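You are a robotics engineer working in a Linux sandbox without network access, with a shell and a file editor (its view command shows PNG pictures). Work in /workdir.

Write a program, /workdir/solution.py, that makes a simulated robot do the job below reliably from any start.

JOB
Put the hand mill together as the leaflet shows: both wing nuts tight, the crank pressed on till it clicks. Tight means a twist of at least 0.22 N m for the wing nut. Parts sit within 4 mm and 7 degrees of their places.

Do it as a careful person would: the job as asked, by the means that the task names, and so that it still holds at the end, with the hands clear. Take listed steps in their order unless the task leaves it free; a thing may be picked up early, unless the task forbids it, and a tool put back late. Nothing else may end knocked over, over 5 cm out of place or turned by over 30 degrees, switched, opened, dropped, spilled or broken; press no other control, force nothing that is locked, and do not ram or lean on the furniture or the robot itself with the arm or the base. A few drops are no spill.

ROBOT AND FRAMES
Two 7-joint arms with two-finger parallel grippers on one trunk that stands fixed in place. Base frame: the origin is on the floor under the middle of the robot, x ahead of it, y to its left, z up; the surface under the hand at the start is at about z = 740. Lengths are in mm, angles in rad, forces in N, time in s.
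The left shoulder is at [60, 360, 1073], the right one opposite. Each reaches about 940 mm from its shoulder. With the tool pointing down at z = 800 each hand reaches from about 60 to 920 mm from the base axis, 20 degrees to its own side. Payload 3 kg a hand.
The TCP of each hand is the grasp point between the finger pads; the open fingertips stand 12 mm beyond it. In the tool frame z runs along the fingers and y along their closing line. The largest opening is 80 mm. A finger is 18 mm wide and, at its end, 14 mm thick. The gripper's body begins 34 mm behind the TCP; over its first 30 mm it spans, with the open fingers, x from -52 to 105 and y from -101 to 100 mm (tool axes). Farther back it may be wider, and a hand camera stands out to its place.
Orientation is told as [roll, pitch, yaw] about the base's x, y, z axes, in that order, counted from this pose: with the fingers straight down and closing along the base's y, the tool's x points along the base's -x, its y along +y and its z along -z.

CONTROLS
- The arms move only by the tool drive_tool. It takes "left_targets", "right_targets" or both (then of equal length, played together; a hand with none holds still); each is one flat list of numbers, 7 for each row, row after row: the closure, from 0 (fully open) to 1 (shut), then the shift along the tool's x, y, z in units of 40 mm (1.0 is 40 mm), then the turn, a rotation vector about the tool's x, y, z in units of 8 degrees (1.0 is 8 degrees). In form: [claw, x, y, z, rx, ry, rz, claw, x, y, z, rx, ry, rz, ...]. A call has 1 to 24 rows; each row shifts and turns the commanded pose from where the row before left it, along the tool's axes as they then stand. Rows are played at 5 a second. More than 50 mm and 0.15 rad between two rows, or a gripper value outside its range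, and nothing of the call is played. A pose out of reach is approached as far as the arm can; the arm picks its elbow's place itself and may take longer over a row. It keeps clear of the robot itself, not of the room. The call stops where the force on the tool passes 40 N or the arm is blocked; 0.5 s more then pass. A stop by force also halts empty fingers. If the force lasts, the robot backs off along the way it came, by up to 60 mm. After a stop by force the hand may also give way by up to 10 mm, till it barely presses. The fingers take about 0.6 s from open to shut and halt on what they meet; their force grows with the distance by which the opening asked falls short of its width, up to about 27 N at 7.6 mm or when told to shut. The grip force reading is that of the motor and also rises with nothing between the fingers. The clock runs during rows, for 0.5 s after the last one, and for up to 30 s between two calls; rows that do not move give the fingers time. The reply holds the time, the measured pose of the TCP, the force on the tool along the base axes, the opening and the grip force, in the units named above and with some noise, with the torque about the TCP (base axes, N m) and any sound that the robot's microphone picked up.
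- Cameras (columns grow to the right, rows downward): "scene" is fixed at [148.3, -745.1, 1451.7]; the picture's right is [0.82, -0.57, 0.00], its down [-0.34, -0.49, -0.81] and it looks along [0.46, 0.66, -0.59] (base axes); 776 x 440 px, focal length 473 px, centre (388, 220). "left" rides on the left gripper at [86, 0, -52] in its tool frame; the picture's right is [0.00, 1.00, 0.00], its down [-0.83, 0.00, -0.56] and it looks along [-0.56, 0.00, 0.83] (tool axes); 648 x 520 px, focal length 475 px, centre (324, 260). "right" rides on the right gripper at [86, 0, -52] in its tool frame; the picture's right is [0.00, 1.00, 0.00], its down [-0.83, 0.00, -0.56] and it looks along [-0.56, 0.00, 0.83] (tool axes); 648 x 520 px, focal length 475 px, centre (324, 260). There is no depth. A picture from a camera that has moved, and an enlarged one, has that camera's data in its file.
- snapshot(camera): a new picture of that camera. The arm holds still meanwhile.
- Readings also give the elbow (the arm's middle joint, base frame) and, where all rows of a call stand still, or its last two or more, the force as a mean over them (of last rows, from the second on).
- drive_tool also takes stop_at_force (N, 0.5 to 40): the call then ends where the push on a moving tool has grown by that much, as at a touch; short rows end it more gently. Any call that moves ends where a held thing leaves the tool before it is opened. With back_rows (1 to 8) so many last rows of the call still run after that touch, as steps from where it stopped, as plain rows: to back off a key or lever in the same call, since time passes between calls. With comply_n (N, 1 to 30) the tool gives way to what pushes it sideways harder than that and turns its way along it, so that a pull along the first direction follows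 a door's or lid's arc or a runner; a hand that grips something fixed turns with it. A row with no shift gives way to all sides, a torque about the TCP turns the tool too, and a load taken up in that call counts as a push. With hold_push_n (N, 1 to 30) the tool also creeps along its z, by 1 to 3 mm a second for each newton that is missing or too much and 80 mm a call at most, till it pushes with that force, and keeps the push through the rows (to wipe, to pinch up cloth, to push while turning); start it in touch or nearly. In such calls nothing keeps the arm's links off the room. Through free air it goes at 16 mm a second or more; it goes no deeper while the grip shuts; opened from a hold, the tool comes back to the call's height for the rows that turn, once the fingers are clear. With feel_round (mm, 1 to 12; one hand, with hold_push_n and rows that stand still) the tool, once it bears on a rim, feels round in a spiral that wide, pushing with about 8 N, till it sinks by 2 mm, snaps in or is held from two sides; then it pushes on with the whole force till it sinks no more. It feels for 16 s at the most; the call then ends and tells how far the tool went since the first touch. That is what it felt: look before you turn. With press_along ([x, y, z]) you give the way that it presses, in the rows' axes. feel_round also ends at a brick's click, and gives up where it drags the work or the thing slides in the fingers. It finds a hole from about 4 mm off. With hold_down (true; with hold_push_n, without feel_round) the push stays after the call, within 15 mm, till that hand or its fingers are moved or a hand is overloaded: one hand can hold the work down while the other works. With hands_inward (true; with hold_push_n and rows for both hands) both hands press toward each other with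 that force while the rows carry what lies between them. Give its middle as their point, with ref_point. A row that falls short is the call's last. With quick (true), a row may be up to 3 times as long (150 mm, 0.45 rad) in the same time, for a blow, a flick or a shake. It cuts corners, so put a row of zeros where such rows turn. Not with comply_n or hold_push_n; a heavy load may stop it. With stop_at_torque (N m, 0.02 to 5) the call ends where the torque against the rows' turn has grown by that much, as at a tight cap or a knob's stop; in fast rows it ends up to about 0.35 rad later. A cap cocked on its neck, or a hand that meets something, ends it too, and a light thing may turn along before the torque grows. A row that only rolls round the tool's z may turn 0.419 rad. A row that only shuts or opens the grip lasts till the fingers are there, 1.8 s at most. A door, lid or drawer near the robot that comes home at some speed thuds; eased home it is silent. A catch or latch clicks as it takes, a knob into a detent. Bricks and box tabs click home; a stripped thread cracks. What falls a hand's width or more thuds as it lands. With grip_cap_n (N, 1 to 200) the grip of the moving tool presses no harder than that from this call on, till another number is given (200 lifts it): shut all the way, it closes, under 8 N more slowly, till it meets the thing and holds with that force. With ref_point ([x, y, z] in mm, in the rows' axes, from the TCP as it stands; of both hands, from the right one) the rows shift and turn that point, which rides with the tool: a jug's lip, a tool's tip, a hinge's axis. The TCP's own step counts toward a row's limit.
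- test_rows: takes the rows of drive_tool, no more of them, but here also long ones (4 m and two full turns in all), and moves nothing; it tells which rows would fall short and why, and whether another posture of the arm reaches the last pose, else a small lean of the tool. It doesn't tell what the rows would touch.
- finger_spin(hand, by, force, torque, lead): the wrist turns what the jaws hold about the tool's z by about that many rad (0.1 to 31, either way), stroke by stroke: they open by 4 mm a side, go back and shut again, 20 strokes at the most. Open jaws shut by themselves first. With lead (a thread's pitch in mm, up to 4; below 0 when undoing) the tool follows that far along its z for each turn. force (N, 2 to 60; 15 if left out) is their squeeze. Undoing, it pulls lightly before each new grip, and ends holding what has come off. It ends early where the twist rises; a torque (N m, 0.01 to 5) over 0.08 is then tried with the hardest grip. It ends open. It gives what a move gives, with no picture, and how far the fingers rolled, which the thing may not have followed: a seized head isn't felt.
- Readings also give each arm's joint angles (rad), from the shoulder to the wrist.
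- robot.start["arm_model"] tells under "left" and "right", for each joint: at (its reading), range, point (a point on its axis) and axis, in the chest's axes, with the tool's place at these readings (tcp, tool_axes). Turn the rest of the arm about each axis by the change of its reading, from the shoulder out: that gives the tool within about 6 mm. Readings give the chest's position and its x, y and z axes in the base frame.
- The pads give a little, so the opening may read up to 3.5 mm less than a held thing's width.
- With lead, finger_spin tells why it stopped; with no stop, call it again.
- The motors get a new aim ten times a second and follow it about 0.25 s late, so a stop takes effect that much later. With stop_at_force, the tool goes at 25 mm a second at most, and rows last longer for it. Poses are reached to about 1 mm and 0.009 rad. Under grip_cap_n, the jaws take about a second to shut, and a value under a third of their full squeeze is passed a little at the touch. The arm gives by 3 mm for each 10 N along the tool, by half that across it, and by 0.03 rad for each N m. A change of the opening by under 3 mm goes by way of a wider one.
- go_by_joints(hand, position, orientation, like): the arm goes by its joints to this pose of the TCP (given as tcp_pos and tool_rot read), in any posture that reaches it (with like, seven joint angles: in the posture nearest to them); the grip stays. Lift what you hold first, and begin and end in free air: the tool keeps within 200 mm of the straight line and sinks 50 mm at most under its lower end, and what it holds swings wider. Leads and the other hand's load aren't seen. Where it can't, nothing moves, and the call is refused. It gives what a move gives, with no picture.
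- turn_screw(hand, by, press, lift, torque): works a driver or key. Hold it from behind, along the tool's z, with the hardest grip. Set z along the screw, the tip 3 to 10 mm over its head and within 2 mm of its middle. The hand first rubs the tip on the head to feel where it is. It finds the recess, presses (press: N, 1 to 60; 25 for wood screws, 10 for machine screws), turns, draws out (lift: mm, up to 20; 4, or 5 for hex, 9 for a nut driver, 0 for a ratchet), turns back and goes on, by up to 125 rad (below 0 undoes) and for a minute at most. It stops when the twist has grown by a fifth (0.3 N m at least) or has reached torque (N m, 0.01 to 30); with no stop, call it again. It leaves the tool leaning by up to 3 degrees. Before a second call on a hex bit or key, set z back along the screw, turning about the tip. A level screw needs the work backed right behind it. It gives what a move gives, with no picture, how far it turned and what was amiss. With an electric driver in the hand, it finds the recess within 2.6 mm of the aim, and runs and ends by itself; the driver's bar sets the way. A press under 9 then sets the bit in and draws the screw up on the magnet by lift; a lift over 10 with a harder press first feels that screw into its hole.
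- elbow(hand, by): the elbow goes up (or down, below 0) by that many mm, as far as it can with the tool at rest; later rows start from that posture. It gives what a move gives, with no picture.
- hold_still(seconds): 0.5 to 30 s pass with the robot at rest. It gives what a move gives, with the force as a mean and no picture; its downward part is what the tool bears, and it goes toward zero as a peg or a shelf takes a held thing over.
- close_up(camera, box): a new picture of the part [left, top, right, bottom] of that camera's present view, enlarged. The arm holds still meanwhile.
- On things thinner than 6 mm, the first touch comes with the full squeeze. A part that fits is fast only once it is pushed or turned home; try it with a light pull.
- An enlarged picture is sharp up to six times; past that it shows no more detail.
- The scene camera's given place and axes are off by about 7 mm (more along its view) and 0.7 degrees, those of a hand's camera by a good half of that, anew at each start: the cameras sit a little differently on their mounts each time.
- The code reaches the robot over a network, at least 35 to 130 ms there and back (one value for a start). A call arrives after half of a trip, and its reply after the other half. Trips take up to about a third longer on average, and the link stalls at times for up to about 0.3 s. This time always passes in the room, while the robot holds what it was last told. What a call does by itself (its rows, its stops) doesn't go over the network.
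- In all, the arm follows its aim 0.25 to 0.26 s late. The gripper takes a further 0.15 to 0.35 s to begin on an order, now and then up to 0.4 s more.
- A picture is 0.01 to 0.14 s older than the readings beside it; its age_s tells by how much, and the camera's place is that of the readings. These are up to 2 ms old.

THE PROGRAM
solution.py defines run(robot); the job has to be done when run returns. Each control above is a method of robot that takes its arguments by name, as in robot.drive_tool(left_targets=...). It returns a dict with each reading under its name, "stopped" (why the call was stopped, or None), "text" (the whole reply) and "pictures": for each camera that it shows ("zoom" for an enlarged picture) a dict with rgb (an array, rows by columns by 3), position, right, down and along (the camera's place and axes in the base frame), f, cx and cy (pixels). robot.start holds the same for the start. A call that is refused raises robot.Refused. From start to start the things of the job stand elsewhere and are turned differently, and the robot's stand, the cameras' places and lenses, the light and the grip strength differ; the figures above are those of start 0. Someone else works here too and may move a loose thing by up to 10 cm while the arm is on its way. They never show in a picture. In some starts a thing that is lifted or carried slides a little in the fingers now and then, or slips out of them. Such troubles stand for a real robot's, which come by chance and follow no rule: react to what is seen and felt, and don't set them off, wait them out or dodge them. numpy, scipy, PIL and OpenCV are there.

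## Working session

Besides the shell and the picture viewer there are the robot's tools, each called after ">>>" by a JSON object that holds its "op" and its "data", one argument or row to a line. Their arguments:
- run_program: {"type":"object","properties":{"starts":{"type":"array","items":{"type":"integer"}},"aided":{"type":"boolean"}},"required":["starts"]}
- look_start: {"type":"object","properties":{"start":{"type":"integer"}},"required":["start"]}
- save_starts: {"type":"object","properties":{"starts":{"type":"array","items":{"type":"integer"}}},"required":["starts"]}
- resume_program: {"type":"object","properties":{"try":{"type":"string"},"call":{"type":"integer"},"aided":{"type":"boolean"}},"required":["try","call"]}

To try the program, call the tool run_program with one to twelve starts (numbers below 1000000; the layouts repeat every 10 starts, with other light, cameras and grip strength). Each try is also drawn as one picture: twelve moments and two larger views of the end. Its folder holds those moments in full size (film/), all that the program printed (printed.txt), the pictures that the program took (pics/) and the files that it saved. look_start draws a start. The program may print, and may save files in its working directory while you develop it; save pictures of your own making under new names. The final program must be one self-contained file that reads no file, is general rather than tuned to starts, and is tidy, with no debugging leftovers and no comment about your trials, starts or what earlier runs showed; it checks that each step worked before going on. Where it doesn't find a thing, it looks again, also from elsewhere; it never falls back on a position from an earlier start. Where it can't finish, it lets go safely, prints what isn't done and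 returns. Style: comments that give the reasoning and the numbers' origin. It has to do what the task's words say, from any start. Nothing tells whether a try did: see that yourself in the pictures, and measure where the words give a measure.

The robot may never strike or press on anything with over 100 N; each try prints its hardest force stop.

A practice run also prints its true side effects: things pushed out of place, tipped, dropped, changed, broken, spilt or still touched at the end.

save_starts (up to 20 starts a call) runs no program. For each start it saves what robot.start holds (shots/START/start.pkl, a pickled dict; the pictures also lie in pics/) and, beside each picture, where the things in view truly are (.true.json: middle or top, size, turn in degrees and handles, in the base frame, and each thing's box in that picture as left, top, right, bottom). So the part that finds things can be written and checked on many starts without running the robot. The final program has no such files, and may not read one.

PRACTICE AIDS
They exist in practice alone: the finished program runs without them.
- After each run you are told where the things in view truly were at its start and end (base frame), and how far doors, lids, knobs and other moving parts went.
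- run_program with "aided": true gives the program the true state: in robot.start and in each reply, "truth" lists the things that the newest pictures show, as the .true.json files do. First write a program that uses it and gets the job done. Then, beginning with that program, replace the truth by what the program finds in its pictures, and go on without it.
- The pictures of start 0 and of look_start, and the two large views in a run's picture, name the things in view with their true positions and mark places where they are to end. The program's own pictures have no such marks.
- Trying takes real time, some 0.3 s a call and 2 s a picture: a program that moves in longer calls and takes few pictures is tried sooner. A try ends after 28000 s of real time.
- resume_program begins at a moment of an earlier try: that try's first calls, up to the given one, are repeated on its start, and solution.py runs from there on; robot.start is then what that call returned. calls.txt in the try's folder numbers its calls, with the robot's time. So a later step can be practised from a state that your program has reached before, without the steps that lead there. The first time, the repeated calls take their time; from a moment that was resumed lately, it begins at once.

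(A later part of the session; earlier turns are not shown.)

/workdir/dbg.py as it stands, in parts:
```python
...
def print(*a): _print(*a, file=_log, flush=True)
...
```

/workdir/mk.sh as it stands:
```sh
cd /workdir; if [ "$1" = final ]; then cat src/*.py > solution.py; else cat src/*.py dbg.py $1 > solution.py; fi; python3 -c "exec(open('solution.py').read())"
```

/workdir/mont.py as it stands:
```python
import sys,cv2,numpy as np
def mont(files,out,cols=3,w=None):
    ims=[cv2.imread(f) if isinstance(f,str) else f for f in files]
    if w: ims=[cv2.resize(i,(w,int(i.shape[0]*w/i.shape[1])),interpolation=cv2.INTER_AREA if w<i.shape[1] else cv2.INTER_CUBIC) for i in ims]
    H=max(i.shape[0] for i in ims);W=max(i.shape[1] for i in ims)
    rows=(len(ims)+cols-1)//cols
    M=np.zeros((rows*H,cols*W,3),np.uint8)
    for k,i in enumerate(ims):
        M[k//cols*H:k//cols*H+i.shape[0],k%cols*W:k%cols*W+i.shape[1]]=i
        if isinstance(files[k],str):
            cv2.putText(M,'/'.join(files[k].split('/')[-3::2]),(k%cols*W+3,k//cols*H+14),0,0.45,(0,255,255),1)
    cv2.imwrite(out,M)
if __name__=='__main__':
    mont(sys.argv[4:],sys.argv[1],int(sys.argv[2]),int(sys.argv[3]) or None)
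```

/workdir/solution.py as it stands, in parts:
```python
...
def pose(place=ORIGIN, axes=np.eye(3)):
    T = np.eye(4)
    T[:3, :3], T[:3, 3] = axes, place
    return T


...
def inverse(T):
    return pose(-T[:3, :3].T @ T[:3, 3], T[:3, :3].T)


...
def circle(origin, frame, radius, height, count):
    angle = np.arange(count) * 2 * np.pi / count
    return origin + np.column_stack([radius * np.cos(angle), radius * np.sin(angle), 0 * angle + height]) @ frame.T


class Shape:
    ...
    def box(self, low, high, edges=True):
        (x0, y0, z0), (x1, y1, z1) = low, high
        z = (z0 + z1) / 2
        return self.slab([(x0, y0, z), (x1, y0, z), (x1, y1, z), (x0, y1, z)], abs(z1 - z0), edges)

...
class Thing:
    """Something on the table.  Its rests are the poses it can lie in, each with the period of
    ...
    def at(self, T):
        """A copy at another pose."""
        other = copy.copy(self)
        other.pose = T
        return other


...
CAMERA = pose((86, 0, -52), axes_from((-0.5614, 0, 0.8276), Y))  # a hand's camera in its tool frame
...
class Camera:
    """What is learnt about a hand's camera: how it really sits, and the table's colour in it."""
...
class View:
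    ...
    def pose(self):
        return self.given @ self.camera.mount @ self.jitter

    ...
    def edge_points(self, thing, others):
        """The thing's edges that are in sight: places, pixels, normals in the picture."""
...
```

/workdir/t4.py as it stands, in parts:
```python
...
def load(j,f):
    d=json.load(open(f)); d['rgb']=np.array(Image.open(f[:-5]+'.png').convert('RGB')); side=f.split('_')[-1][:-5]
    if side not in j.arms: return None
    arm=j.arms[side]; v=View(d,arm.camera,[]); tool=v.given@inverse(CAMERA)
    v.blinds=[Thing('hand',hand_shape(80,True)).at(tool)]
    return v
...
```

>>> {"op": "run_program", "data": {
  "starts": [124,125,126,127,128,129,130,131,132,133,134,135]
}}

```text
start 124: the program ran to its end; ended at 1281 s after 886 calls; force stops 0; side effects: none; picture: runs/052_start124/film.png
truly, at the start (base frame, mm): mill auger middle [609.0, 233.0, 758.0], turned 0.0 degrees; eared grinding plate middle [910.0, 178.0, 787.0], turned 0.0 degrees; hubbed grinding plate middle [910.0, 253.0, 786.0], turned 121.0 degrees; mill bridge middle [629.0, -1.0, 750.0], turned 81.0 degrees; mill hopper middle [653.0, -335.0, 782.0], turned 161.0 degrees; wing nut middle [658.0, 82.0, 751.0], turned -88.0 degrees; wing nut middle [739.0, 298.0, 751.0], turned 163.0 degrees; mill crank middle [668.0, -486.0, 752.0], turned -177.0 degrees
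truly, at the end (base frame, mm): mill auger middle [650.0, -179.0, 879.0], turned -180.0 degrees; eared grinding plate middle [650.0, -127.0, 879.0], turned -178.0 degrees; hubbed grinding plate middle [649.0, -109.0, 878.0], turned -180.0 degrees; mill bridge middle [650.0, -102.0, 879.0], turned 178.0 degrees; mill hopper middle [650.0, -178.0, 950.0], turned 138.0 degrees; wing nut middle [590.0, -74.0, 880.0], turned -180.0 degrees; wing nut middle [710.0, -74.0, 880.0], turned 0.0 degrees; mill crank middle [651.0, -287.0, 833.0], turned 165.0 degrees
Trying again: the hopper slipped out of the fingers.
Trying again: the left arm was stopped on its way.
Trying again: the crank slipped out of the fingers.
Trying again: the crank slipped out of the fingers.
Done: the mill is put together.

start 125: the program ran to its end; ended at 1205 s after 843 calls; force stops 0; side effects: none; picture: runs/052_start125/film.png
truly, at the start (base frame, mm): mill auger middle [583.0, 255.0, 758.0], turned 20.0 degrees; eared grinding plate middle [910.0, 228.0, 787.0], turned 0.0 degrees; hubbed grinding plate middle [910.0, 303.0, 786.0], turned 121.0 degrees; mill bridge middle [708.0, 74.0, 750.0], turned 113.0 degrees; mill hopper middle [786.0, -242.0, 782.0], turned -42.0 degrees; wing nut middle [814.0, 347.0, 751.0], turned 79.0 degrees; wing nut middle [685.0, 336.0, 751.0], turned 153.0 degrees; mill crank middle [606.0, -380.0, 752.0], turned -153.0 degrees
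truly, at the end (base frame, mm): mill auger middle [650.0, -129.0, 879.0], turned 2.0 degrees; eared grinding plate middle [650.0, -76.0, 879.0], turned 77.0 degrees; hubbed grinding plate middle [650.0, -59.0, 878.0], turned 3.0 degrees; mill bridge middle [649.0, -52.0, 879.0], turned 67.0 degrees; mill hopper middle [786.0, -242.0, 782.0], turned -42.0 degrees; wing nut middle [825.0, 282.0, 747.0], turned 43.0 degrees; wing nut middle [590.0, -24.0, 880.0], turned -180.0 degrees; mill crank middle [606.0, -380.0, 752.0], turned -153.0 degrees
Trying again: the wing nut slipped out of the fingers.
Trying again: the fingers did not get hold of the wing nut.
Trying again: the fingers did not get hold of the wing nut.
Trying again: the fingers did not get hold of the wing nut.
Trying again: the fingers did not get hold of the wing nut.
Trying again: the fingers did not get hold of the wing nut.
Trying again: the fingers did not get hold of the wing nut.
Trying again: the fingers did not get hold of the wing nut.
Trying again: the fingers did not get hold of the wing nut.
Trying again: the fingers did not get hold of the wing nut.
Trying again: the fingers did not get hold of the wing nut.
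Trying again: the fingers did not get hold of the wing nut.
Trying again: the fingers did not get hold of the wing nut.
Trying again: the fingers did not get hold of the wing nut.
Stopped: the fingers did not get hold of the wing nut.
Not done: wing nut, crank, hopper

start 126: the program ran to its end; ended at 1095 s after 813 calls; force stops 0; side effects: none; picture: runs/052_start126/film.png
truly, at the start (base frame, mm): mill auger middle [610.0, 287.0, 758.0], turned 3.0 degrees; eared grinding plate middle [960.0, 228.0, 787.0], turned 0.0 degrees; hubbed grinding plate middle [960.0, 303.0, 786.0], turned 121.0 degrees; mill bridge middle [740.0, 26.0, 750.0], turned 90.0 degrees; mill hopper middle [796.0, -176.0, 782.0], turned 39.0 degrees; wing nut middle [814.0, 117.0, 751.0], turned 159.0 degrees; wing nut middle [715.0, 265.0, 751.0], turned -33.0 degrees; mill crank middle [740.0, -338.0, 752.0], turned 166.0 degrees
truly, at the end (base frame, mm): mill auger middle [700.0, -128.0, 879.0], turned 0.0 degrees; eared grinding plate middle [700.0, -77.0, 879.0], turned -177.0 degrees; hubbed grinding plate middle [700.0, -59.0, 878.0], turned 0.0 degrees; mill bridge middle [700.0, -52.0, 879.0], turned 180.0 degrees; mill hopper middle [700.0, -128.0, 950.0], turned 48.0 degrees; wing nut middle [760.0, -24.0, 880.0], turned 0.0 degrees; wing nut middle [640.0, -24.0, 880.0], turned 0.0 degrees; mill crank middle [700.0, -236.0, 833.0], turned 14.0 degrees
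Done: the mill is put together.

start 127: the program ran to its end; ended at 1083 s after 773 calls; force stops 0; side effects: none; picture: runs/052_start127/film.png
truly, at the start (base frame, mm): mill auger middle [596.0, 328.0, 758.0], turned 2.0 degrees; eared grinding plate middle [910.0, 278.0, 787.0], turned 0.0 degrees; hubbed grinding plate middle [910.0, 353.0, 786.0], turned 121.0 degrees; mill bridge middle [731.0, 166.0, 750.0], turned 80.0 degrees; mill hopper middle [745.0, -209.0, 782.0], turned -20.0 degrees; wing nut middle [767.0, 403.0, 751.0], turned -113.0 degrees; wing nut middle [586.0, 60.0, 751.0], turned -116.0 degrees; mill crank middle [693.0, -398.0, 752.0], turned 148.0 degrees
truly, at the end (base frame, mm): eared grinding plate middle [650.0, -27.0, 879.0], turned -178.0 degrees; hubbed grinding plate middle [650.0, -8.0, 878.0], turned 0.0 degrees; mill bridge middle [650.0, -2.0, 879.0], turned 179.0 degrees; mill hopper middle [650.0, -78.0, 950.0], turned -18.0 degrees; wing nut middle [710.0, 26.0, 880.0], turned -180.0 degrees; wing nut middle [590.0, 26.0, 880.0], turned -180.0 degrees; mill crank middle [637.0, -185.0, 834.0], turned 1.0 degrees
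Done: the mill is put together.

start 128: the program ran to its end; ended at 1061 s after 792 calls; force stops 0; side effects: none; picture: runs/052_start128/film.png
truly, at the start (base frame, mm): mill auger middle [678.0, 280.0, 758.0], turned -6.0 degrees; eared grinding plate middle [910.0, 228.0, 787.0], turned 0.0 degrees; hubbed grinding plate middle [910.0, 303.0, 786.0], turned 121.0 degrees; mill bridge middle [622.0, 72.0, 750.0], turned 84.0 degrees; mill hopper middle [813.0, -296.0, 782.0], turned 100.0 degrees; wing nut middle [794.0, 122.0, 751.0], turned 151.0 degrees; wing nut middle [782.0, 301.0, 751.0], turned 12.0 degrees; mill crank middle [631.0, -345.0, 752.0], turned 173.0 degrees
truly, at the end (base frame, mm): mill auger middle [650.0, -128.0, 879.0], turned 0.0 degrees; eared grinding plate middle [650.0, -77.0, 879.0], turned -179.0 degrees; hubbed grinding plate middle [650.0, -59.0, 878.0], turned 0.0 degrees; mill bridge middle [650.0, -52.0, 879.0], turned 177.0 degrees; mill hopper middle [650.0, -128.0, 949.0], turned 93.0 degrees; wing nut middle [590.0, -24.0, 880.0], turned -180.0 degrees; wing nut middle [710.0, -24.0, 880.0], turned 0.0 degrees; mill crank middle [650.0, -235.0, 832.0], turned 152.0 degrees
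Done: the mill is put together.

start 129: the program ran to its end; ended at 1066 s after 789 calls; force stops 0; side effects: none; picture: runs/052_start129/film.png
truly, at the start (base frame, mm): mill auger middle [591.0, 399.0, 758.0], turned 4.0 degrees; eared grinding plate middle [910.0, 378.0, 787.0], turned 0.0 degrees; hubbed grinding plate middle [910.0, 453.0, 786.0], turned 121.0 degrees; mill bridge middle [633.0, 252.0, 750.0], turned 104.0 degrees; mill hopper middle [722.0, -117.0, 782.0], turned -27.0 degrees; wing nut middle [646.0, 119.0, 751.0], turned 12.0 degrees; wing nut middle [820.0, 315.0, 751.0], turned -98.0 degrees; mill crank middle [609.0, -293.0, 752.0], turned 160.0 degrees
truly, at the end (base frame, mm): mill auger middle [650.0, 21.0, 879.0], turned 0.0 degrees; eared grinding plate middle [650.0, 73.0, 879.0], turned -178.0 degrees; hubbed grinding plate middle [650.0, 92.0, 878.0], turned 0.0 degrees; mill bridge middle [650.0, 98.0, 879.0], turned 179.0 degrees; mill hopper middle [650.0, 22.0, 949.0], turned -22.0 degrees; wing nut middle [590.0, 126.0, 880.0], turned 0.0 degrees; wing nut middle [710.0, 126.0, 880.0], turned -180.0 degrees; mill crank middle [637.0, -86.0, 834.0], turned 0.0 degrees
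Done: the mill is put together.

start 130: the program ran to its end; ended at 1125 s after 815 calls; force stops 0; side effects: none; picture: runs/052_start130/film.png
truly, at the start (base frame, mm): mill auger middle [566.0, 243.0, 758.0], turned -13.0 degrees; eared grinding plate middle [910.0, 178.0, 787.0], turned 0.0 degrees; hubbed grinding plate middle [910.0, 253.0, 786.0], turned 121.0 degrees; mill bridge middle [684.0, 26.0, 750.0], turned 73.0 degrees; mill hopper middle [820.0, -364.0, 782.0], turned 80.0 degrees; wing nut middle [842.0, 361.0, 751.0], turned -107.0 degrees; wing nut middle [671.0, 304.0, 751.0], turned -131.0 degrees; mill crank middle [660.0, -440.0, 752.0], turned 153.0 degrees
truly, at the end (base frame, mm): mill auger middle [650.0, -177.0, 879.0], turned 0.0 degrees; eared grinding plate middle [650.0, -127.0, 879.0], turned -177.0 degrees; hubbed grinding plate middle [650.0, -108.0, 878.0], turned 0.0 degrees; mill bridge middle [650.0, -102.0, 879.0], turned 178.0 degrees; mill hopper middle [650.0, -178.0, 950.0], turned 73.0 degrees; wing nut middle [710.0, -74.0, 880.0], turned -180.0 degrees; wing nut middle [590.0, -74.0, 880.0], turned -180.0 degrees; mill crank middle [649.0, -285.0, 833.0], turned 13.0 degrees
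Trying again: the crank slipped out of the fingers.
Done: the mill is put together.

start 131: the program ran to its end; ended at 1144 s after 865 calls; force stops 0; side effects: none; picture: runs/052_start131/film.png
truly, at the start (base frame, mm): mill auger middle [680.0, 192.0, 758.0], turned 24.0 degrees; eared grinding plate middle [910.0, 178.0, 787.0], turned 0.0 degrees; hubbed grinding plate middle [910.0, 253.0, 786.0], turned 121.0 degrees; mill bridge middle [648.0, -4.0, 750.0], turned 90.0 degrees; mill hopper middle [775.0, -390.0, 782.0], turned 115.0 degrees; wing nut middle [780.0, 205.0, 751.0], turned -25.0 degrees; wing nut middle [606.0, -60.0, 751.0], turned 26.0 degrees; mill crank middle [596.0, -394.0, 752.0], turned 179.0 degrees
truly, at the end (base frame, mm): mill auger middle [650.0, -179.0, 879.0], turned 0.0 degrees; eared grinding plate middle [650.0, -127.0, 879.0], turned -179.0 degrees; hubbed grinding plate middle [650.0, -109.0, 878.0], turned 0.0 degrees; mill bridge middle [650.0, -102.0, 879.0], turned 179.0 degrees; mill hopper middle [650.0, -178.0, 950.0], turned 110.0 degrees; wing nut middle [710.0, -74.0, 880.0], turned -180.0 degrees; wing nut middle [590.0, -74.0, 880.0], turned 0.0 degrees; mill crank middle [650.0, -287.0, 833.0], turned 29.0 degrees
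Done: the mill is put together.

start 132: the program ran to its end; ended at 1227 s after 916 calls; force stops 0; side effects: none; picture: runs/052_start132/film.png
truly, at the start (base frame, mm): mill auger middle [611.0, 302.0, 758.0], turned -32.0 degrees; eared grinding plate middle [910.0, 278.0, 787.0], turned 0.0 degrees; hubbed grinding plate middle [910.0, 353.0, 786.0], turned 121.0 degrees; mill bridge middle [746.0, 64.0, 750.0], turned 96.0 degrees; mill hopper middle [809.0, -251.0, 782.0], turned 15.0 degrees; wing nut middle [717.0, 133.0, 751.0], turned 10.0 degrees; wing nut middle [593.0, 109.0, 751.0], turned -99.0 degrees; mill crank middle [589.0, -306.0, 752.0], turned 177.0 degrees
truly, at the end (base frame, mm): mill auger middle [650.0, -79.0, 879.0], turned 0.0 degrees; eared grinding plate middle [650.0, -27.0, 879.0], turned -178.0 degrees; hubbed grinding plate middle [650.0, -9.0, 878.0], turned 0.0 degrees; mill bridge middle [650.0, -2.0, 879.0], turned 179.0 degrees; mill hopper middle [650.0, -78.0, 950.0], turned 15.0 degrees; wing nut middle [710.0, 26.0, 880.0], turned 0.0 degrees; wing nut middle [590.0, 26.0, 880.0], turned 0.0 degrees; mill crank middle [651.0, -187.0, 833.0], turned 163.0 degrees
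Trying again: the fingers did not get hold of the bridge.
Done: the mill is put together.

start 133: the program ran to its end; ended at 1257 s after 893 calls; force stops 0; side effects: none; picture: runs/052_start133/film.png
truly, at the start (base frame, mm): mill auger middle [570.0, 293.0, 758.0], turned -6.0 degrees; eared grinding plate middle [910.0, 278.0, 787.0], turned 0.0 degrees; hubbed grinding plate middle [910.0, 353.0, 786.0], turned 121.0 degrees; mill bridge middle [745.0, 165.0, 750.0], turned 80.0 degrees; mill hopper middle [735.0, -197.0, 782.0], turned 38.0 degrees; wing nut middle [680.0, 86.0, 751.0], turned 167.0 degrees; wing nut middle [794.0, 376.0, 751.0], turned 69.0 degrees; mill crank middle [694.0, -396.0, 752.0], turned 162.0 degrees
truly, at the end (base frame, mm): eared grinding plate middle [650.0, -27.0, 879.0], turned -178.0 degrees; hubbed grinding plate middle [650.0, -8.0, 878.0], turned 0.0 degrees; mill bridge middle [650.0, -2.0, 879.0], turned 179.0 degrees; mill hopper middle [650.0, -78.0, 950.0], turned 41.0 degrees; wing nut middle [590.0, 26.0, 880.0], turned -180.0 degrees; wing nut middle [710.0, 26.0, 880.0], turned 0.0 degrees; mill crank middle [636.0, -184.0, 835.0], turned 1.0 degrees
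Trying again: the bridge slipped out of the fingers.
Trying again: the bridge slipped out of the fingers.
Trying again: the wing nut slipped out of the fingers.
Done: the mill is put together.

start 134: the program ran to its end; ended at 1196 s after 885 calls; force stops 0; side effects: none; picture: runs/052_start134/film.png
truly, at the start (base frame, mm): mill auger middle [609.0, 233.0, 758.0], turned 0.0 degrees; eared grinding plate middle [910.0, 178.0, 787.0], turned 0.0 degrees; hubbed grinding plate middle [910.0, 253.0, 786.0], turned 121.0 degrees; mill bridge middle [629.0, -1.0, 750.0], turned 81.0 degrees; mill hopper middle [653.0, -335.0, 782.0], turned 161.0 degrees; wing nut middle [658.0, 82.0, 751.0], turned -88.0 degrees; wing nut middle [739.0, 298.0, 751.0], turned 163.0 degrees; mill crank middle [668.0, -486.0, 752.0], turned -177.0 degrees
truly, at the end (base frame, mm): mill auger middle [650.0, -178.0, 879.0], turned 0.0 degrees; eared grinding plate middle [650.0, -127.0, 879.0], turned -179.0 degrees; hubbed grinding plate middle [650.0, -109.0, 878.0], turned 0.0 degrees; mill bridge middle [650.0, -102.0, 879.0], turned 179.0 degrees; mill hopper middle [650.0, -178.0, 949.0], turned 23.0 degrees; wing nut middle [590.0, -74.0, 880.0], turned -180.0 degrees; wing nut middle [710.0, -74.0, 880.0], turned 0.0 degrees; mill crank middle [650.0, -286.0, 833.0], turned 136.0 degrees
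Done: the mill is put together.

start 135: the program ran to its end; ended at 1153 s after 838 calls; force stops 0; side effects: none; picture: runs/052_start135/film.png
truly, at the start (base frame, mm): mill auger middle [583.0, 255.0, 758.0], turned 20.0 degrees; eared grinding plate middle [910.0, 228.0, 787.0], turned 0.0 degrees; hubbed grinding plate middle [910.0, 303.0, 786.0], turned 121.0 degrees; mill bridge middle [708.0, 74.0, 750.0], turned 113.0 degrees; mill hopper middle [786.0, -242.0, 782.0], turned -42.0 degrees; wing nut middle [814.0, 347.0, 751.0], turned 79.0 degrees; wing nut middle [685.0, 336.0, 751.0], turned 153.0 degrees; mill crank middle [606.0, -380.0, 752.0], turned -153.0 degrees
truly, at the end (base frame, mm): eared grinding plate middle [650.0, -77.0, 879.0], turned -178.0 degrees; hubbed grinding plate middle [650.0, -58.0, 878.0], turned 0.0 degrees; mill bridge middle [650.0, -52.0, 879.0], turned 180.0 degrees; mill hopper middle [650.0, -128.0, 950.0], turned -16.0 degrees; wing nut middle [710.0, -24.0, 880.0], turned 0.0 degrees; wing nut middle [590.0, -24.0, 880.0], turned -180.0 degrees; mill crank middle [650.0, -235.0, 832.0], turned 174.0 degrees
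Trying again: the hopper slipped out of the fingers.
Done: the mill is put together.
```

```bash
cd /workdir; cp -r src src_052; cp solution.py sol_052.py; cat runs/052_start125/printed.txt | head -5; ls runs/052_start125/pics | wc -l; ls runs/052_start125/pics | tail -60 | tr '\n' ' '; wc -l runs/052_start125/calls.txt; ls runs/052_start124/pics | head -150 | tr '\n' ' '
```

```text
Trying again: the wing nut slipped out of the fingers.
Trying again: the fingers did not get hold of the wing nut.
Trying again: the fingers did not get hold of the wing nut.
Trying again: the fingers did not get hold of the wing nut.
Trying again: the fingers did not get hold of the wing nut.
230
708_left.json 708_left.png 715_left.json 715_left.png 728_left.json 728_left.png 732_left.json 732_left.png 735_left.json 735_left.png 741_left.json 741_left.png 750_left.json 750_left.png 753_left.json 753_left.png 756_left.json 756_left.png 763_left.json 763_left.png 778_left.json 778_left.png 781_left.json 781_left.png 784_left.json 784_left.png 790_left.json 790_left.png 800_left.json 800_left.png 803_left.json 803_left.png 806_left.json 806_left.png 812_left.json 812_left.png 829_left.json 829_left.png 832_left.json 832_left.png 835_left.json 835_left.png 842_left.json 842_left.png 855_left.json 855_left.png 858_left.json 858_left.png 861_left.json 861_left.png 867_left.json 867_left.png 882_left.json 882_left.png 885_left.json 885_left.png 888_left.json 888_left.png 894_left.json 894_left.png 843 runs/052_start125/calls.txt
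000_left.json 000_left.png 000_right.json 000_right.png 000_scene.json 000_scene.png 006_right.json 006_right.png 009_right.json 009_right.png 013_right.json 013_right.png 016_right.json 016_right.png 019_right.json 019_right.png 028_left.json 028_left.png 031_left.json 031_left.png 035_left.json 035_left.png 038_left.json 038_left.png 053_right.json 053_right.png 057_right.json 057_right.png 063_left.json 063_left.png 066_left.json 066_left.png 070_left.json 070_left.png 077_right.json 077_right.png 090_right.json 090_right.png 098_right.json 098_right.png 102_right.json 102_right.png 105_right.json 105_right.png 110_left.json 110_left.png 130_left.json 130_left.png 131_zoom.json 131_zoom.png 134_left.json 134_left.png 135_zoom.json 135_zoom.png 157_left.json 157_left.png 158_zoom.json 158_zoom.png 162_left.json 162_left.png 183_left.json 183_left.png 184_zoom.json 184_zoom.png 187_left.json 187_left.png 188_zoom.json 188_zoom.png 210_left.json 210_left.png 211_zoom.json 211_zoom.png 215_left.json 215_left.png 236_left.json 236_left.png 237_zoom.json 237_zoom.png 244_left.json 244_left.png 245_zoom.json 245_zoom.png 266_left.json 266_left.png 267_zoom.json 267_zoom.png 271_left.json 271_left.png 286_left.json 286_left.png 288_zoom.json 288_zoom.png 295_left.json 295_left.png 296_zoom.json 296_zoom.png 304_left.json 304_left.png 305_zoom.json 305_zoom.png 323_left.json 323_left.png 324_zoom.json 324_zoom.png 330_left.json 330_left.png 352_left.json 352_left.png 353_zoom.json 353_zoom.png 360_left.json 360_left.png 361_zoom.json 361_zoom.png 369_left.json 369_left.png 370_zoom.json 370_zoom.png 534_left.json 534_left.png 535_zoom.json 535_zoom.png 541_left.json 541_left.png 563_left.json 563_left.png 564_zoom.json 564_zoom.png 569_left.json 569_left.png 570_zoom.json 570_zoom.png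 724_left.json 724_left.png 725_zoom.json 725_zoom.png 733_left.json 733_left.png 734_zoom.json 734_zoom.png 747_left.json 747_left.png 748_zoom.json 748_zoom.png 752_right.json 752_right.png 780_right.json 780_right.png 783_right.json 783_right.png 
```

View /workdir/runs/052_start125/film.png

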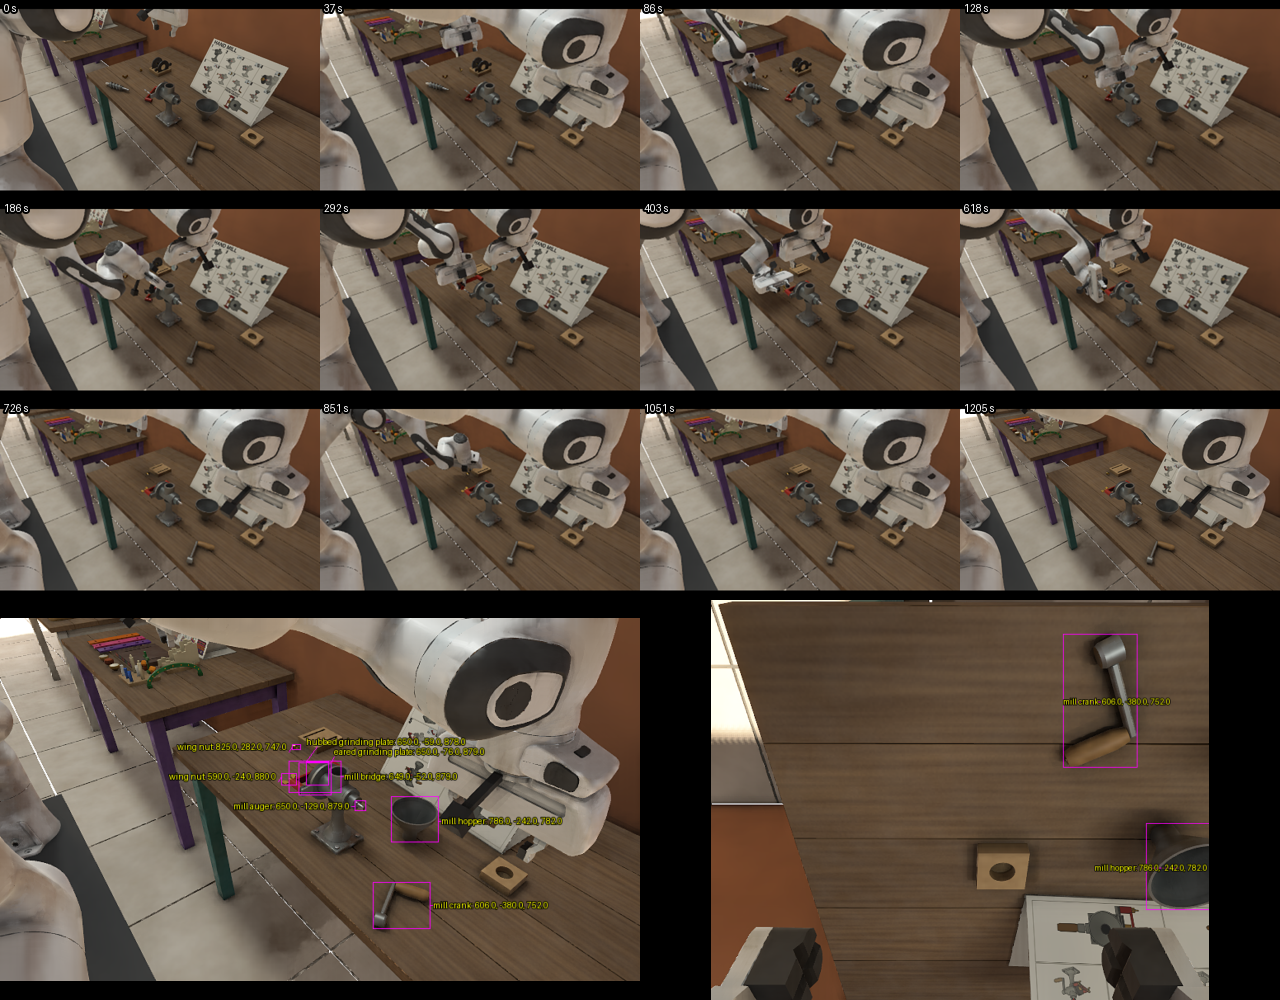

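```bash
cd /workdir && ls runs/052_start125/pics/*left.png | sed 's/.*\///' | tr '\n' ' '; echo; awk '$1>=500' runs/052_start125/calls.txt | sed -n 1,130p | awk '{printf "%s:%s:%s ", $1,$2,substr($4,1,5)}'; P=runs/052_start125/pics; python3 mont.py m.jpg 4 400 $(ls $P/*left.png | tail -16)
```

```text
000_left.png 028_left.png 031_left.png 035_left.png 038_left.png 064_left.png 068_left.png 071_left.png 076_left.png 101_left.png 111_left.png 136_left.png 141_left.png 158_left.png 167_left.png 186_left.png 192_left.png 210_left.png 219_left.png 226_left.png 249_left.png 254_left.png 270_left.png 278_left.png 285_left.png 293_left.png 315_left.png 320_left.png 339_left.png 344_left.png 530_left.png 537_left.png 553_left.png 557_left.png 560_left.png 566_left.png 582_left.png 585_left.png 588_left.png 594_left.png 603_left.png 607_left.png 610_left.png 616_left.png 629_left.png 632_left.png 636_left.png 642_left.png 651_left.png 654_left.png 657_left.png 664_left.png 681_left.png 684_left.png 687_left.png 693_left.png 702_left.png 705_left.png 708_left.png 715_left.png 728_left.png 732_left.png 735_left.png 741_left.png 750_left.png 753_left.png 756_left.png 763_left.png 778_left.png 781_left.png 784_left.png 790_left.png 800_left.png 803_left.png 806_left.png 812_left.png 829_left.png 832_left.png 835_left.png 842_left.png 855_left.png 858_left.png 861_left.png 867_left.png 882_left.png 885_left.png 888_left.png 894_left.png 
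500:676.4:drive 501:678.0:drive 502:678.2:test_ 503:682.8:drive 504:682.9:snaps 505:684.5:test_ 506:689.5:drive 507:689.6:snaps 508:690.9:test_ 509:694.5:drive 510:694.6:snaps 511:696.9:test_ 512:700.7:drive 513:702.1:drive 514:702.3:test_ 515:707.7:drive 516:707.8:snaps 517:708.9:drive 518:709.8:drive 519:710.6:drive 520:711.4:drive 521:713.4:drive 522:714.2:drive 523:716.3:drive 524:716.4:test_ 525:721.0:drive 526:721.1:test_ 527:722.0:drive 528:723.6:drive 529:723.7:test_ 530:726.2:drive 531:726.3:snaps 532:727.3:test_ 533:730.8:drive 534:730.9:snaps 535:732.0:test_ 536:735.6:drive 537:735.8:snaps 538:737.8:test_ 539:738.6:drive 540:740.4:drive 541:740.6:test_ 542:746.0:drive 543:746.1:snaps 544:747.2:drive 545:748.0:drive 546:750.1:drive 547:750.9:drive 548:752.9:drive 549:754.5:drive 550:754.7:test_ 551:759.9:drive 552:760.0:snaps 553:761.1:test_ 554:764.5:drive 555:764.6:snaps 556:765.7:test_ 557:769.4:drive 558:769.5:snaps 559:771.6:test_ 560:772.5:drive 561:773.9:drive 562:774.0:test_ 563:779.6:drive 564:779.7:snaps 565:780.8:drive 566:781.6:drive 567:783.9:drive 568:784.7:drive 569:786.7:drive 570:786.9:test_ 571:791.5:drive 572:791.6:test_ 573:792.5:drive 574:793.9:drive 575:794.0:test_ 576:796.4:drive 577:796.5:snaps 578:797.7:test_ 579:801.3:drive 580:801.5:snaps 581:802.7:test_ 582:806.3:drive 583:806.4:snaps 584:808.5:test_ 585:809.3:drive 586:810.8:drive 587:810.9:test_ 588:816.5:drive 589:816.6:snaps 590:817.7:drive 591:818.5:drive 592:820.6:drive 593:821.4:drive 594:823.5:drive 595:824.9:drive 596:825.0:test_ 597:830.2:drive 598:830.4:snaps 599:831.3:test_ 600:834.7:drive 601:834.9:snaps 602:836.1:test_ 603:839.7:drive 604:839.9:snaps 605:842.2:test_ 606:843.0:drive 607:844.9:drive 608:845.1:test_ 609:850.5:drive 610:850.6:snaps 611:851.8:drive 612:852.6:drive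 613:853.4:drive 614:854.2:drive 615:855.1:drive 616:855.9:drive 617:858.1:drive 618:858.9:drive 619:860.9:drive 620:861.0:test_ 621:865.6:drive 622:865.8:test_ 623:866.6:drive 624:868.3:drive 625:868.4:test_ 626:871.0:drive 627:871.2:snaps 628:872.4:test_ 629:875.9:drive 
```

View /workdir/m.jpg

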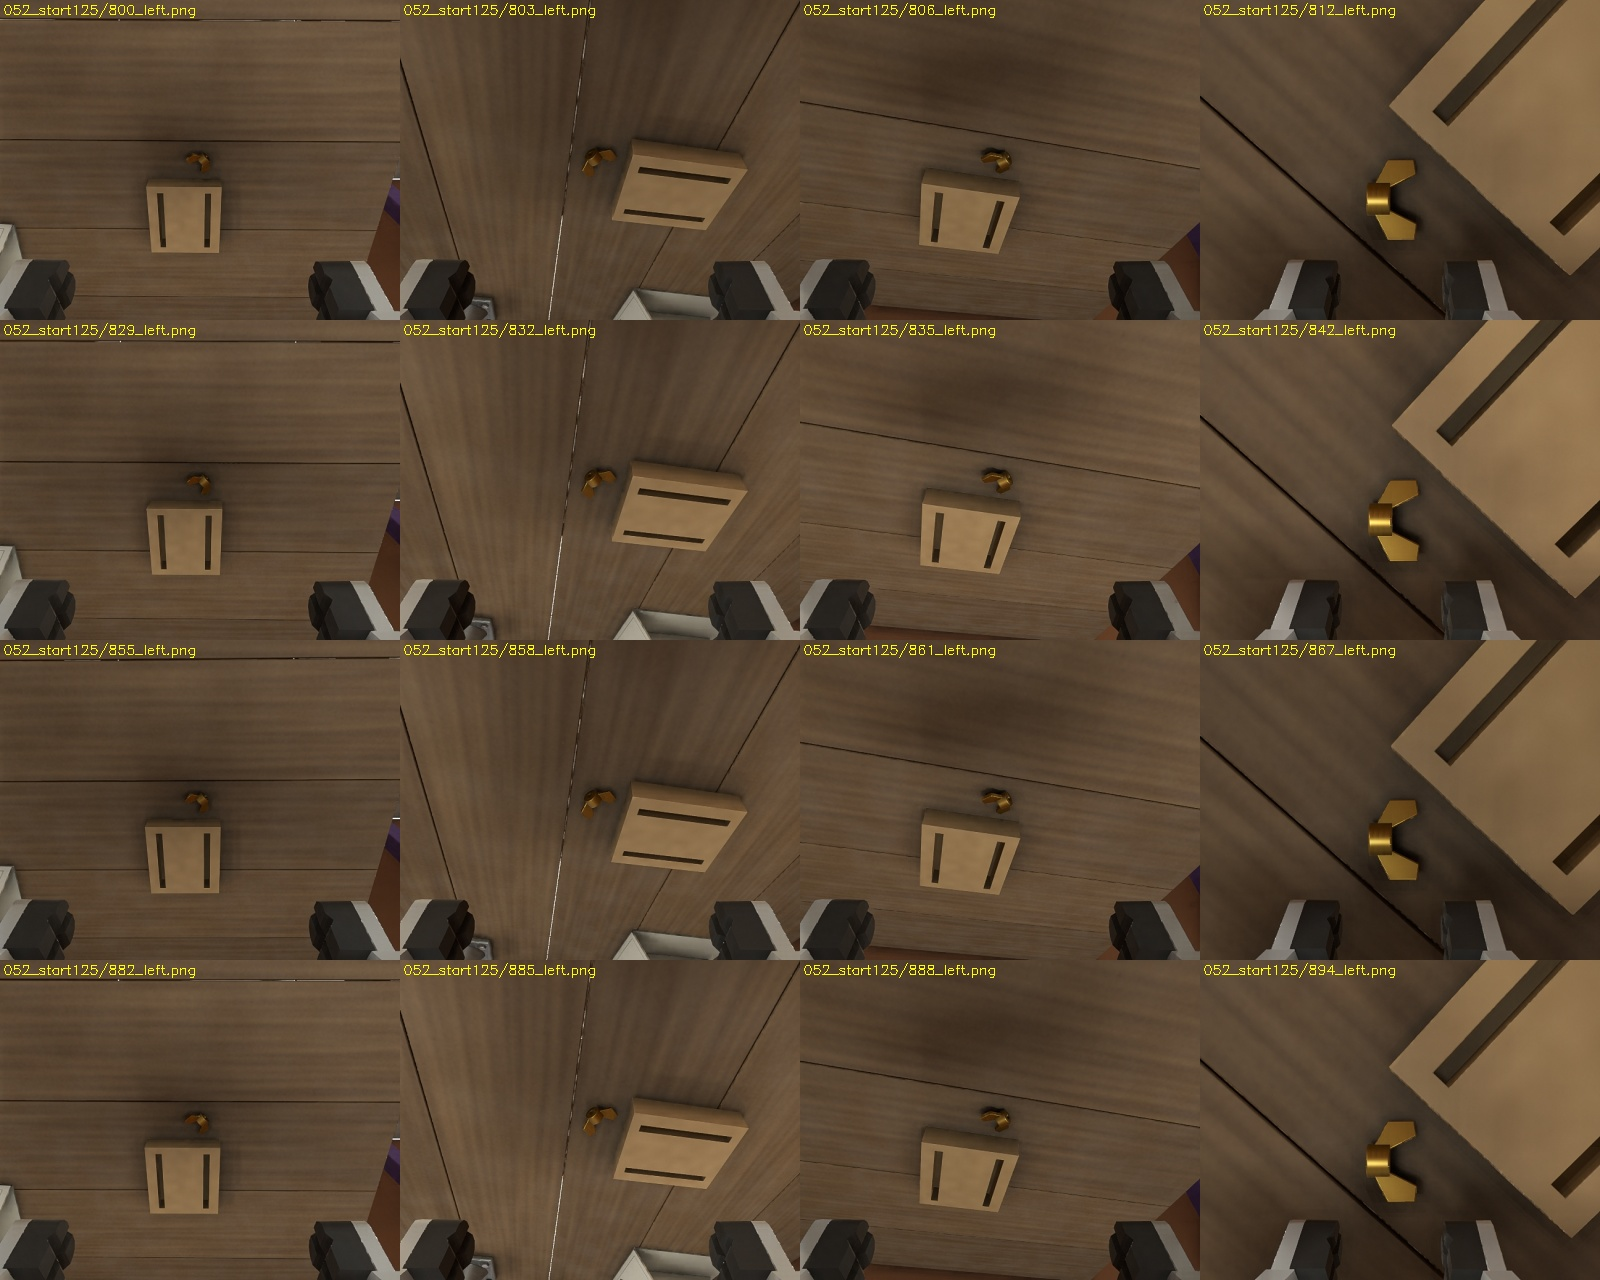

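```bash
cd /workdir && cat off.py | head -40; cat > t28.py <<'E'
exec(open('solution.py').read())
import json
from PIL import Image
out=[]
for n in ('882','885','888','894'):
    d=json.load(open(f'runs/052_start125/pics/{n}_left.json')); d['rgb']=np.array(Image.open(f'runs/052_start125/pics/{n}_left.png').convert('RGB'))
    v=View(d,Camera(d),[])
    rack=Thing('r',Shape('wood').box((-53,-18,-47),(56,84,-25))).at(pose((910,228,787.4)))
    im=d['rgb'][:,:,::-1].copy()
    for u,w in v.edge_points(rack,[])[1]: cv2.circle(im,(int(u),int(w)),1,(0,255,0),-1)
    out.append(im)
    print(n,(v.pose@inverse(CAMERA))[:3].round(2))
cv2.imwrite('m.jpg',np.vstack([np.hstack(out[:2]),np.hstack(out[2:])]))
E
python3 t28.py
```

```text
import pickle,json,time,sys,glob
for f in sorted(glob.glob('/workdir/src/*.py')): exec(open(f).read())
from mont import mont
np.set_printoptions(precision=1,suppress=True,linewidth=170)
class Fake:
    Refused=Exception
    def __init__(s,n): s.start=pickle.load(open(f'/workdir/shots/{n}/start.pkl','rb'))
    def test_rows(s,**k): return {'text':'every row is in reach'}
def draw(view,things):
    im=np.clip(np.exp(view.log)-10,0,255).astype(np.uint8)[:,:,::-1].copy()
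    for t in things:
        for u,v in view.edge_points(t,[o for o in things if o is not t])[1]: cv2.circle(im,(int(u*16),int(v*16)),10,(0,255,0),-1,cv2.LINE_AA,4)
    return im
MILLS={0:(650,-130),1:(650,-130),2:(650,-30),3:(650,-30),4:(650,-130),5:(650,-80),6:(700,-80),7:(650,-30),8:(650,-80),9:(650,70)}
def world(s):
    """A job whose things are where the start pictures show them, corrected by the truth."""
    import os
    j=Job(Fake(s)); f=f'/workdir/v/w{s}.pkl'; things=[j.mill,j.leaflet,j.block,j.rack,*j.parts]
    if os.path.exists(f):
        for t,T in zip(things,pickle.load(open(f,'rb'))): t.pose=T
    else:
        tr=[]
        for c in ('scene','left','right'):
            for t in json.load(open(f'/workdir/shots/{s}/pics/000_{c}.true.json'))['things']:
                if not any(u['centre']==t['centre'] for u in tr): tr.append(t)
        j.mill.pose=pose((*MILLS[s%10],880))
        v=j.view(j.arms['right'],j.robot.start['pictures']['right']); j.sight(v,j.leaflet); j.sight(v,j.block)
        for p in j.parts:
            t=[t for t in tr if p.name.split()[0] in t['name']][0]; tr.remove(t); a=np.radians(t['yaw'])
            R={'auger':turn(Z*a),'eared':np.eye(3),'hubbed':np.eye(3),'bridge':turn(Z*(a-np.pi/2)),'wing':turn(Z*(a+np.pi/2))@UPRIGHT,'crank':turn(Z*(a-np.pi))@turn(X*np.pi),'hopper':UPRIGHT}[p.name.split()[0]]
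            p.pose=pose(vec(*t['centre'])-R@p.shape.middle,R)
        j.rack.pose=j.parts[1].pose
        pickle.dump([t.pose for t in things],open(f,'wb'))
    for a in j.arms.values():
        a.readings[a.side+'_tcp_pos']=[560,520*a.sign,1080]; a.readings[a.side+'_tool_rot']=[0,0,0]
    return j
882 [[-9.90000e-01 -0.00000e+00 -1.70000e-01  7.36320e+02]
 [-0.00000e+00  1.00000e+00 -0.00000e+00  2.81300e+02]
 [ 1.70000e-01 -0.00000e+00 -9.90000e-01  1.03775e+03]]
885 [[-1.7000e-01  9.9000e-01  2.0000e-02  8.0805e+02]
 [ 9.8000e-01  1.7000e-01 -1.3000e-01  3.8575e+02]
 [-1.3000e-01 -0.0000e+00 -9.9000e-01  9.3119e+02]]
888 [[-9.7000e-01 -2.0000e-01  1.3000e-01  7.2112e+02]
 [-2.0000e-01  9.8000e-01  3.0000e-02  2.6041e+02]
 [-1.3000e-01 -0.0000e+00 -9.9000e-01  9.2991e+02]]
894 [[ 6.4000e-01  6.8000e-01  3.5000e-01  8.1055e+02]
 [ 6.0000e-01 -7.3000e-01  3.2000e-01  2.6706e+02]
 [ 4.8000e-01  0.0000e+00 -8.8000e-01  7.9376e+02]]
```

View /workdir/m.jpg

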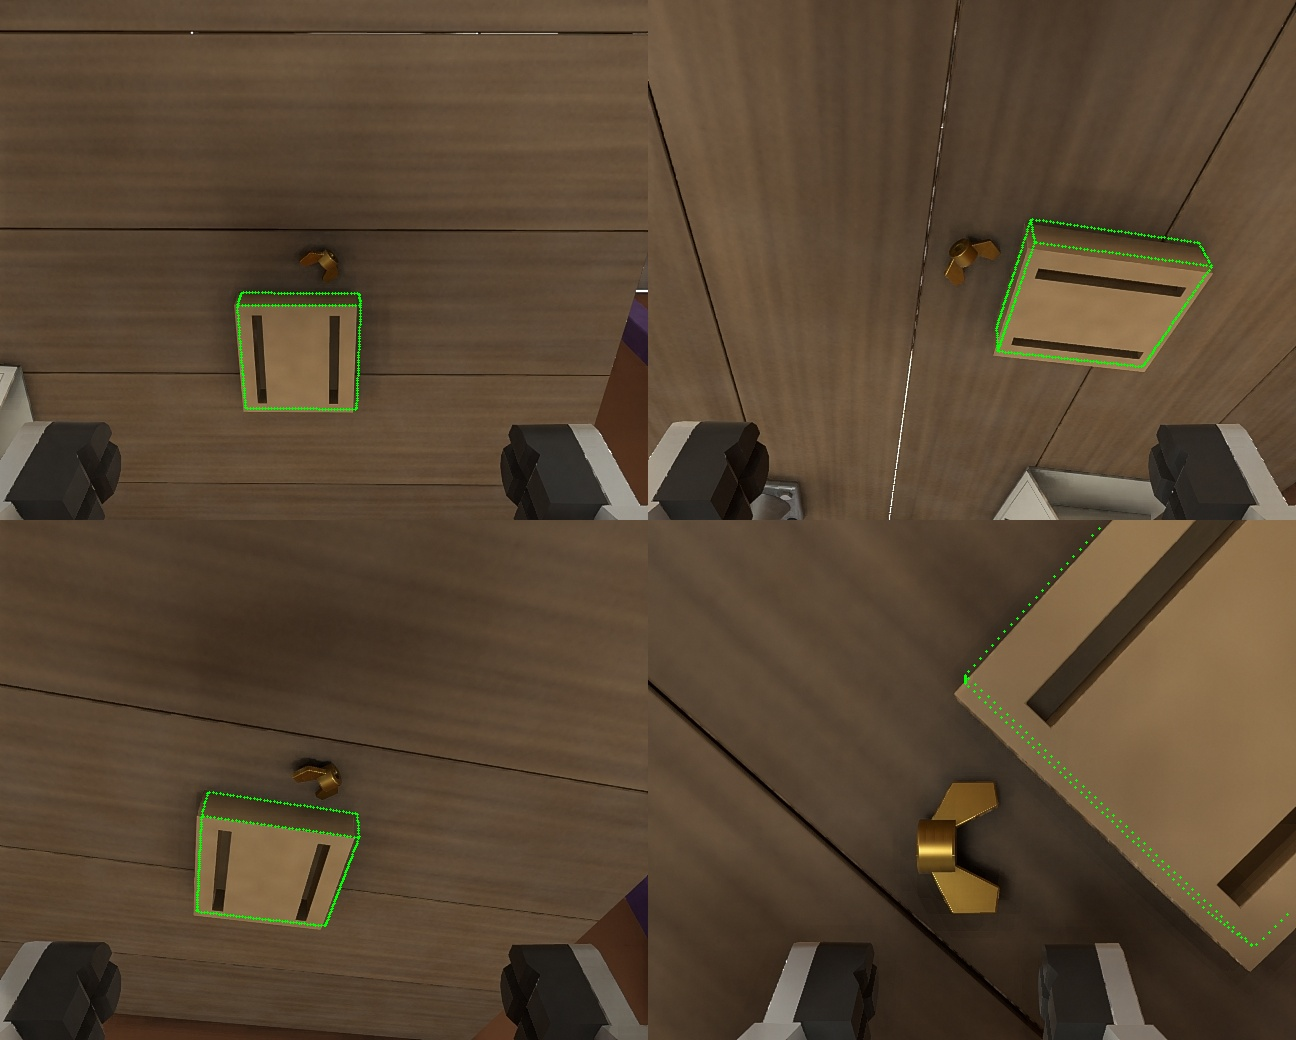

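```bash
cd /workdir && sh mk.sh && echo ok
```

```text
ok
```

>>> {"op": "run_program", "data": {
  "starts": [124,125],
  "aided": true
}}

```text
start 124: the program ran to its end; ended at 1233 s after 850 calls; force stops 0; side effects: none; picture: runs/053_start124/film.png
truly, at the start (base frame, mm): mill auger middle [609.0, 233.0, 758.0], turned 0.0 degrees; eared grinding plate middle [910.0, 178.0, 787.0], turned 0.0 degrees; hubbed grinding plate middle [910.0, 253.0, 786.0], turned 121.0 degrees; mill bridge middle [629.0, -1.0, 750.0], turned 81.0 degrees; mill hopper middle [653.0, -335.0, 782.0], turned 161.0 degrees; wing nut middle [658.0, 82.0, 751.0], turned -88.0 degrees; wing nut middle [739.0, 298.0, 751.0], turned 163.0 degrees; mill crank middle [668.0, -486.0, 752.0], turned -177.0 degrees
truly, at the end (base frame, mm): mill auger middle [650.0, -179.0, 879.0], turned 0.0 degrees; eared grinding plate middle [650.0, -127.0, 879.0], turned -178.0 degrees; hubbed grinding plate middle [650.0, -109.0, 878.0], turned 0.0 degrees; mill bridge middle [650.0, -102.0, 879.0], turned 179.0 degrees; mill hopper middle [650.0, -178.0, 950.0], turned 160.0 degrees; wing nut middle [590.0, -74.0, 880.0], turned 0.0 degrees; wing nut middle [710.0, -74.0, 880.0], turned 0.0 degrees; mill crank middle [652.0, -287.0, 833.0], turned 176.0 degrees
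Trying again: the wing nut slipped out of the fingers.
Done: the mill is put together.

start 125: the program ran to its end; ended at 1132 s after 794 calls; force stops 0; side effects: none; picture: runs/053_start125/film.png
truly, at the start (base frame, mm): mill auger middle [583.0, 255.0, 758.0], turned 20.0 degrees; eared grinding plate middle [910.0, 228.0, 787.0], turned 0.0 degrees; hubbed grinding plate middle [910.0, 303.0, 786.0], turned 121.0 degrees; mill bridge middle [708.0, 74.0, 750.0], turned 113.0 degrees; mill hopper middle [786.0, -242.0, 782.0], turned -42.0 degrees; wing nut middle [814.0, 347.0, 751.0], turned 79.0 degrees; wing nut middle [685.0, 336.0, 751.0], turned 153.0 degrees; mill crank middle [606.0, -380.0, 752.0], turned -153.0 degrees
truly, at the end (base frame, mm): eared grinding plate middle [650.0, -77.0, 879.0], turned -177.0 degrees; hubbed grinding plate middle [650.0, -58.0, 878.0], turned 0.0 degrees; mill bridge middle [650.0, -52.0, 879.0], turned -180.0 degrees; mill hopper middle [650.0, -128.0, 949.0], turned -35.0 degrees; wing nut middle [710.0, -24.0, 880.0], turned 0.0 degrees; wing nut middle [590.0, -24.0, 880.0], turned -180.0 degrees; mill crank middle [650.0, -235.0, 832.0], turned 58.0 degrees
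Done: the mill is put together.
```

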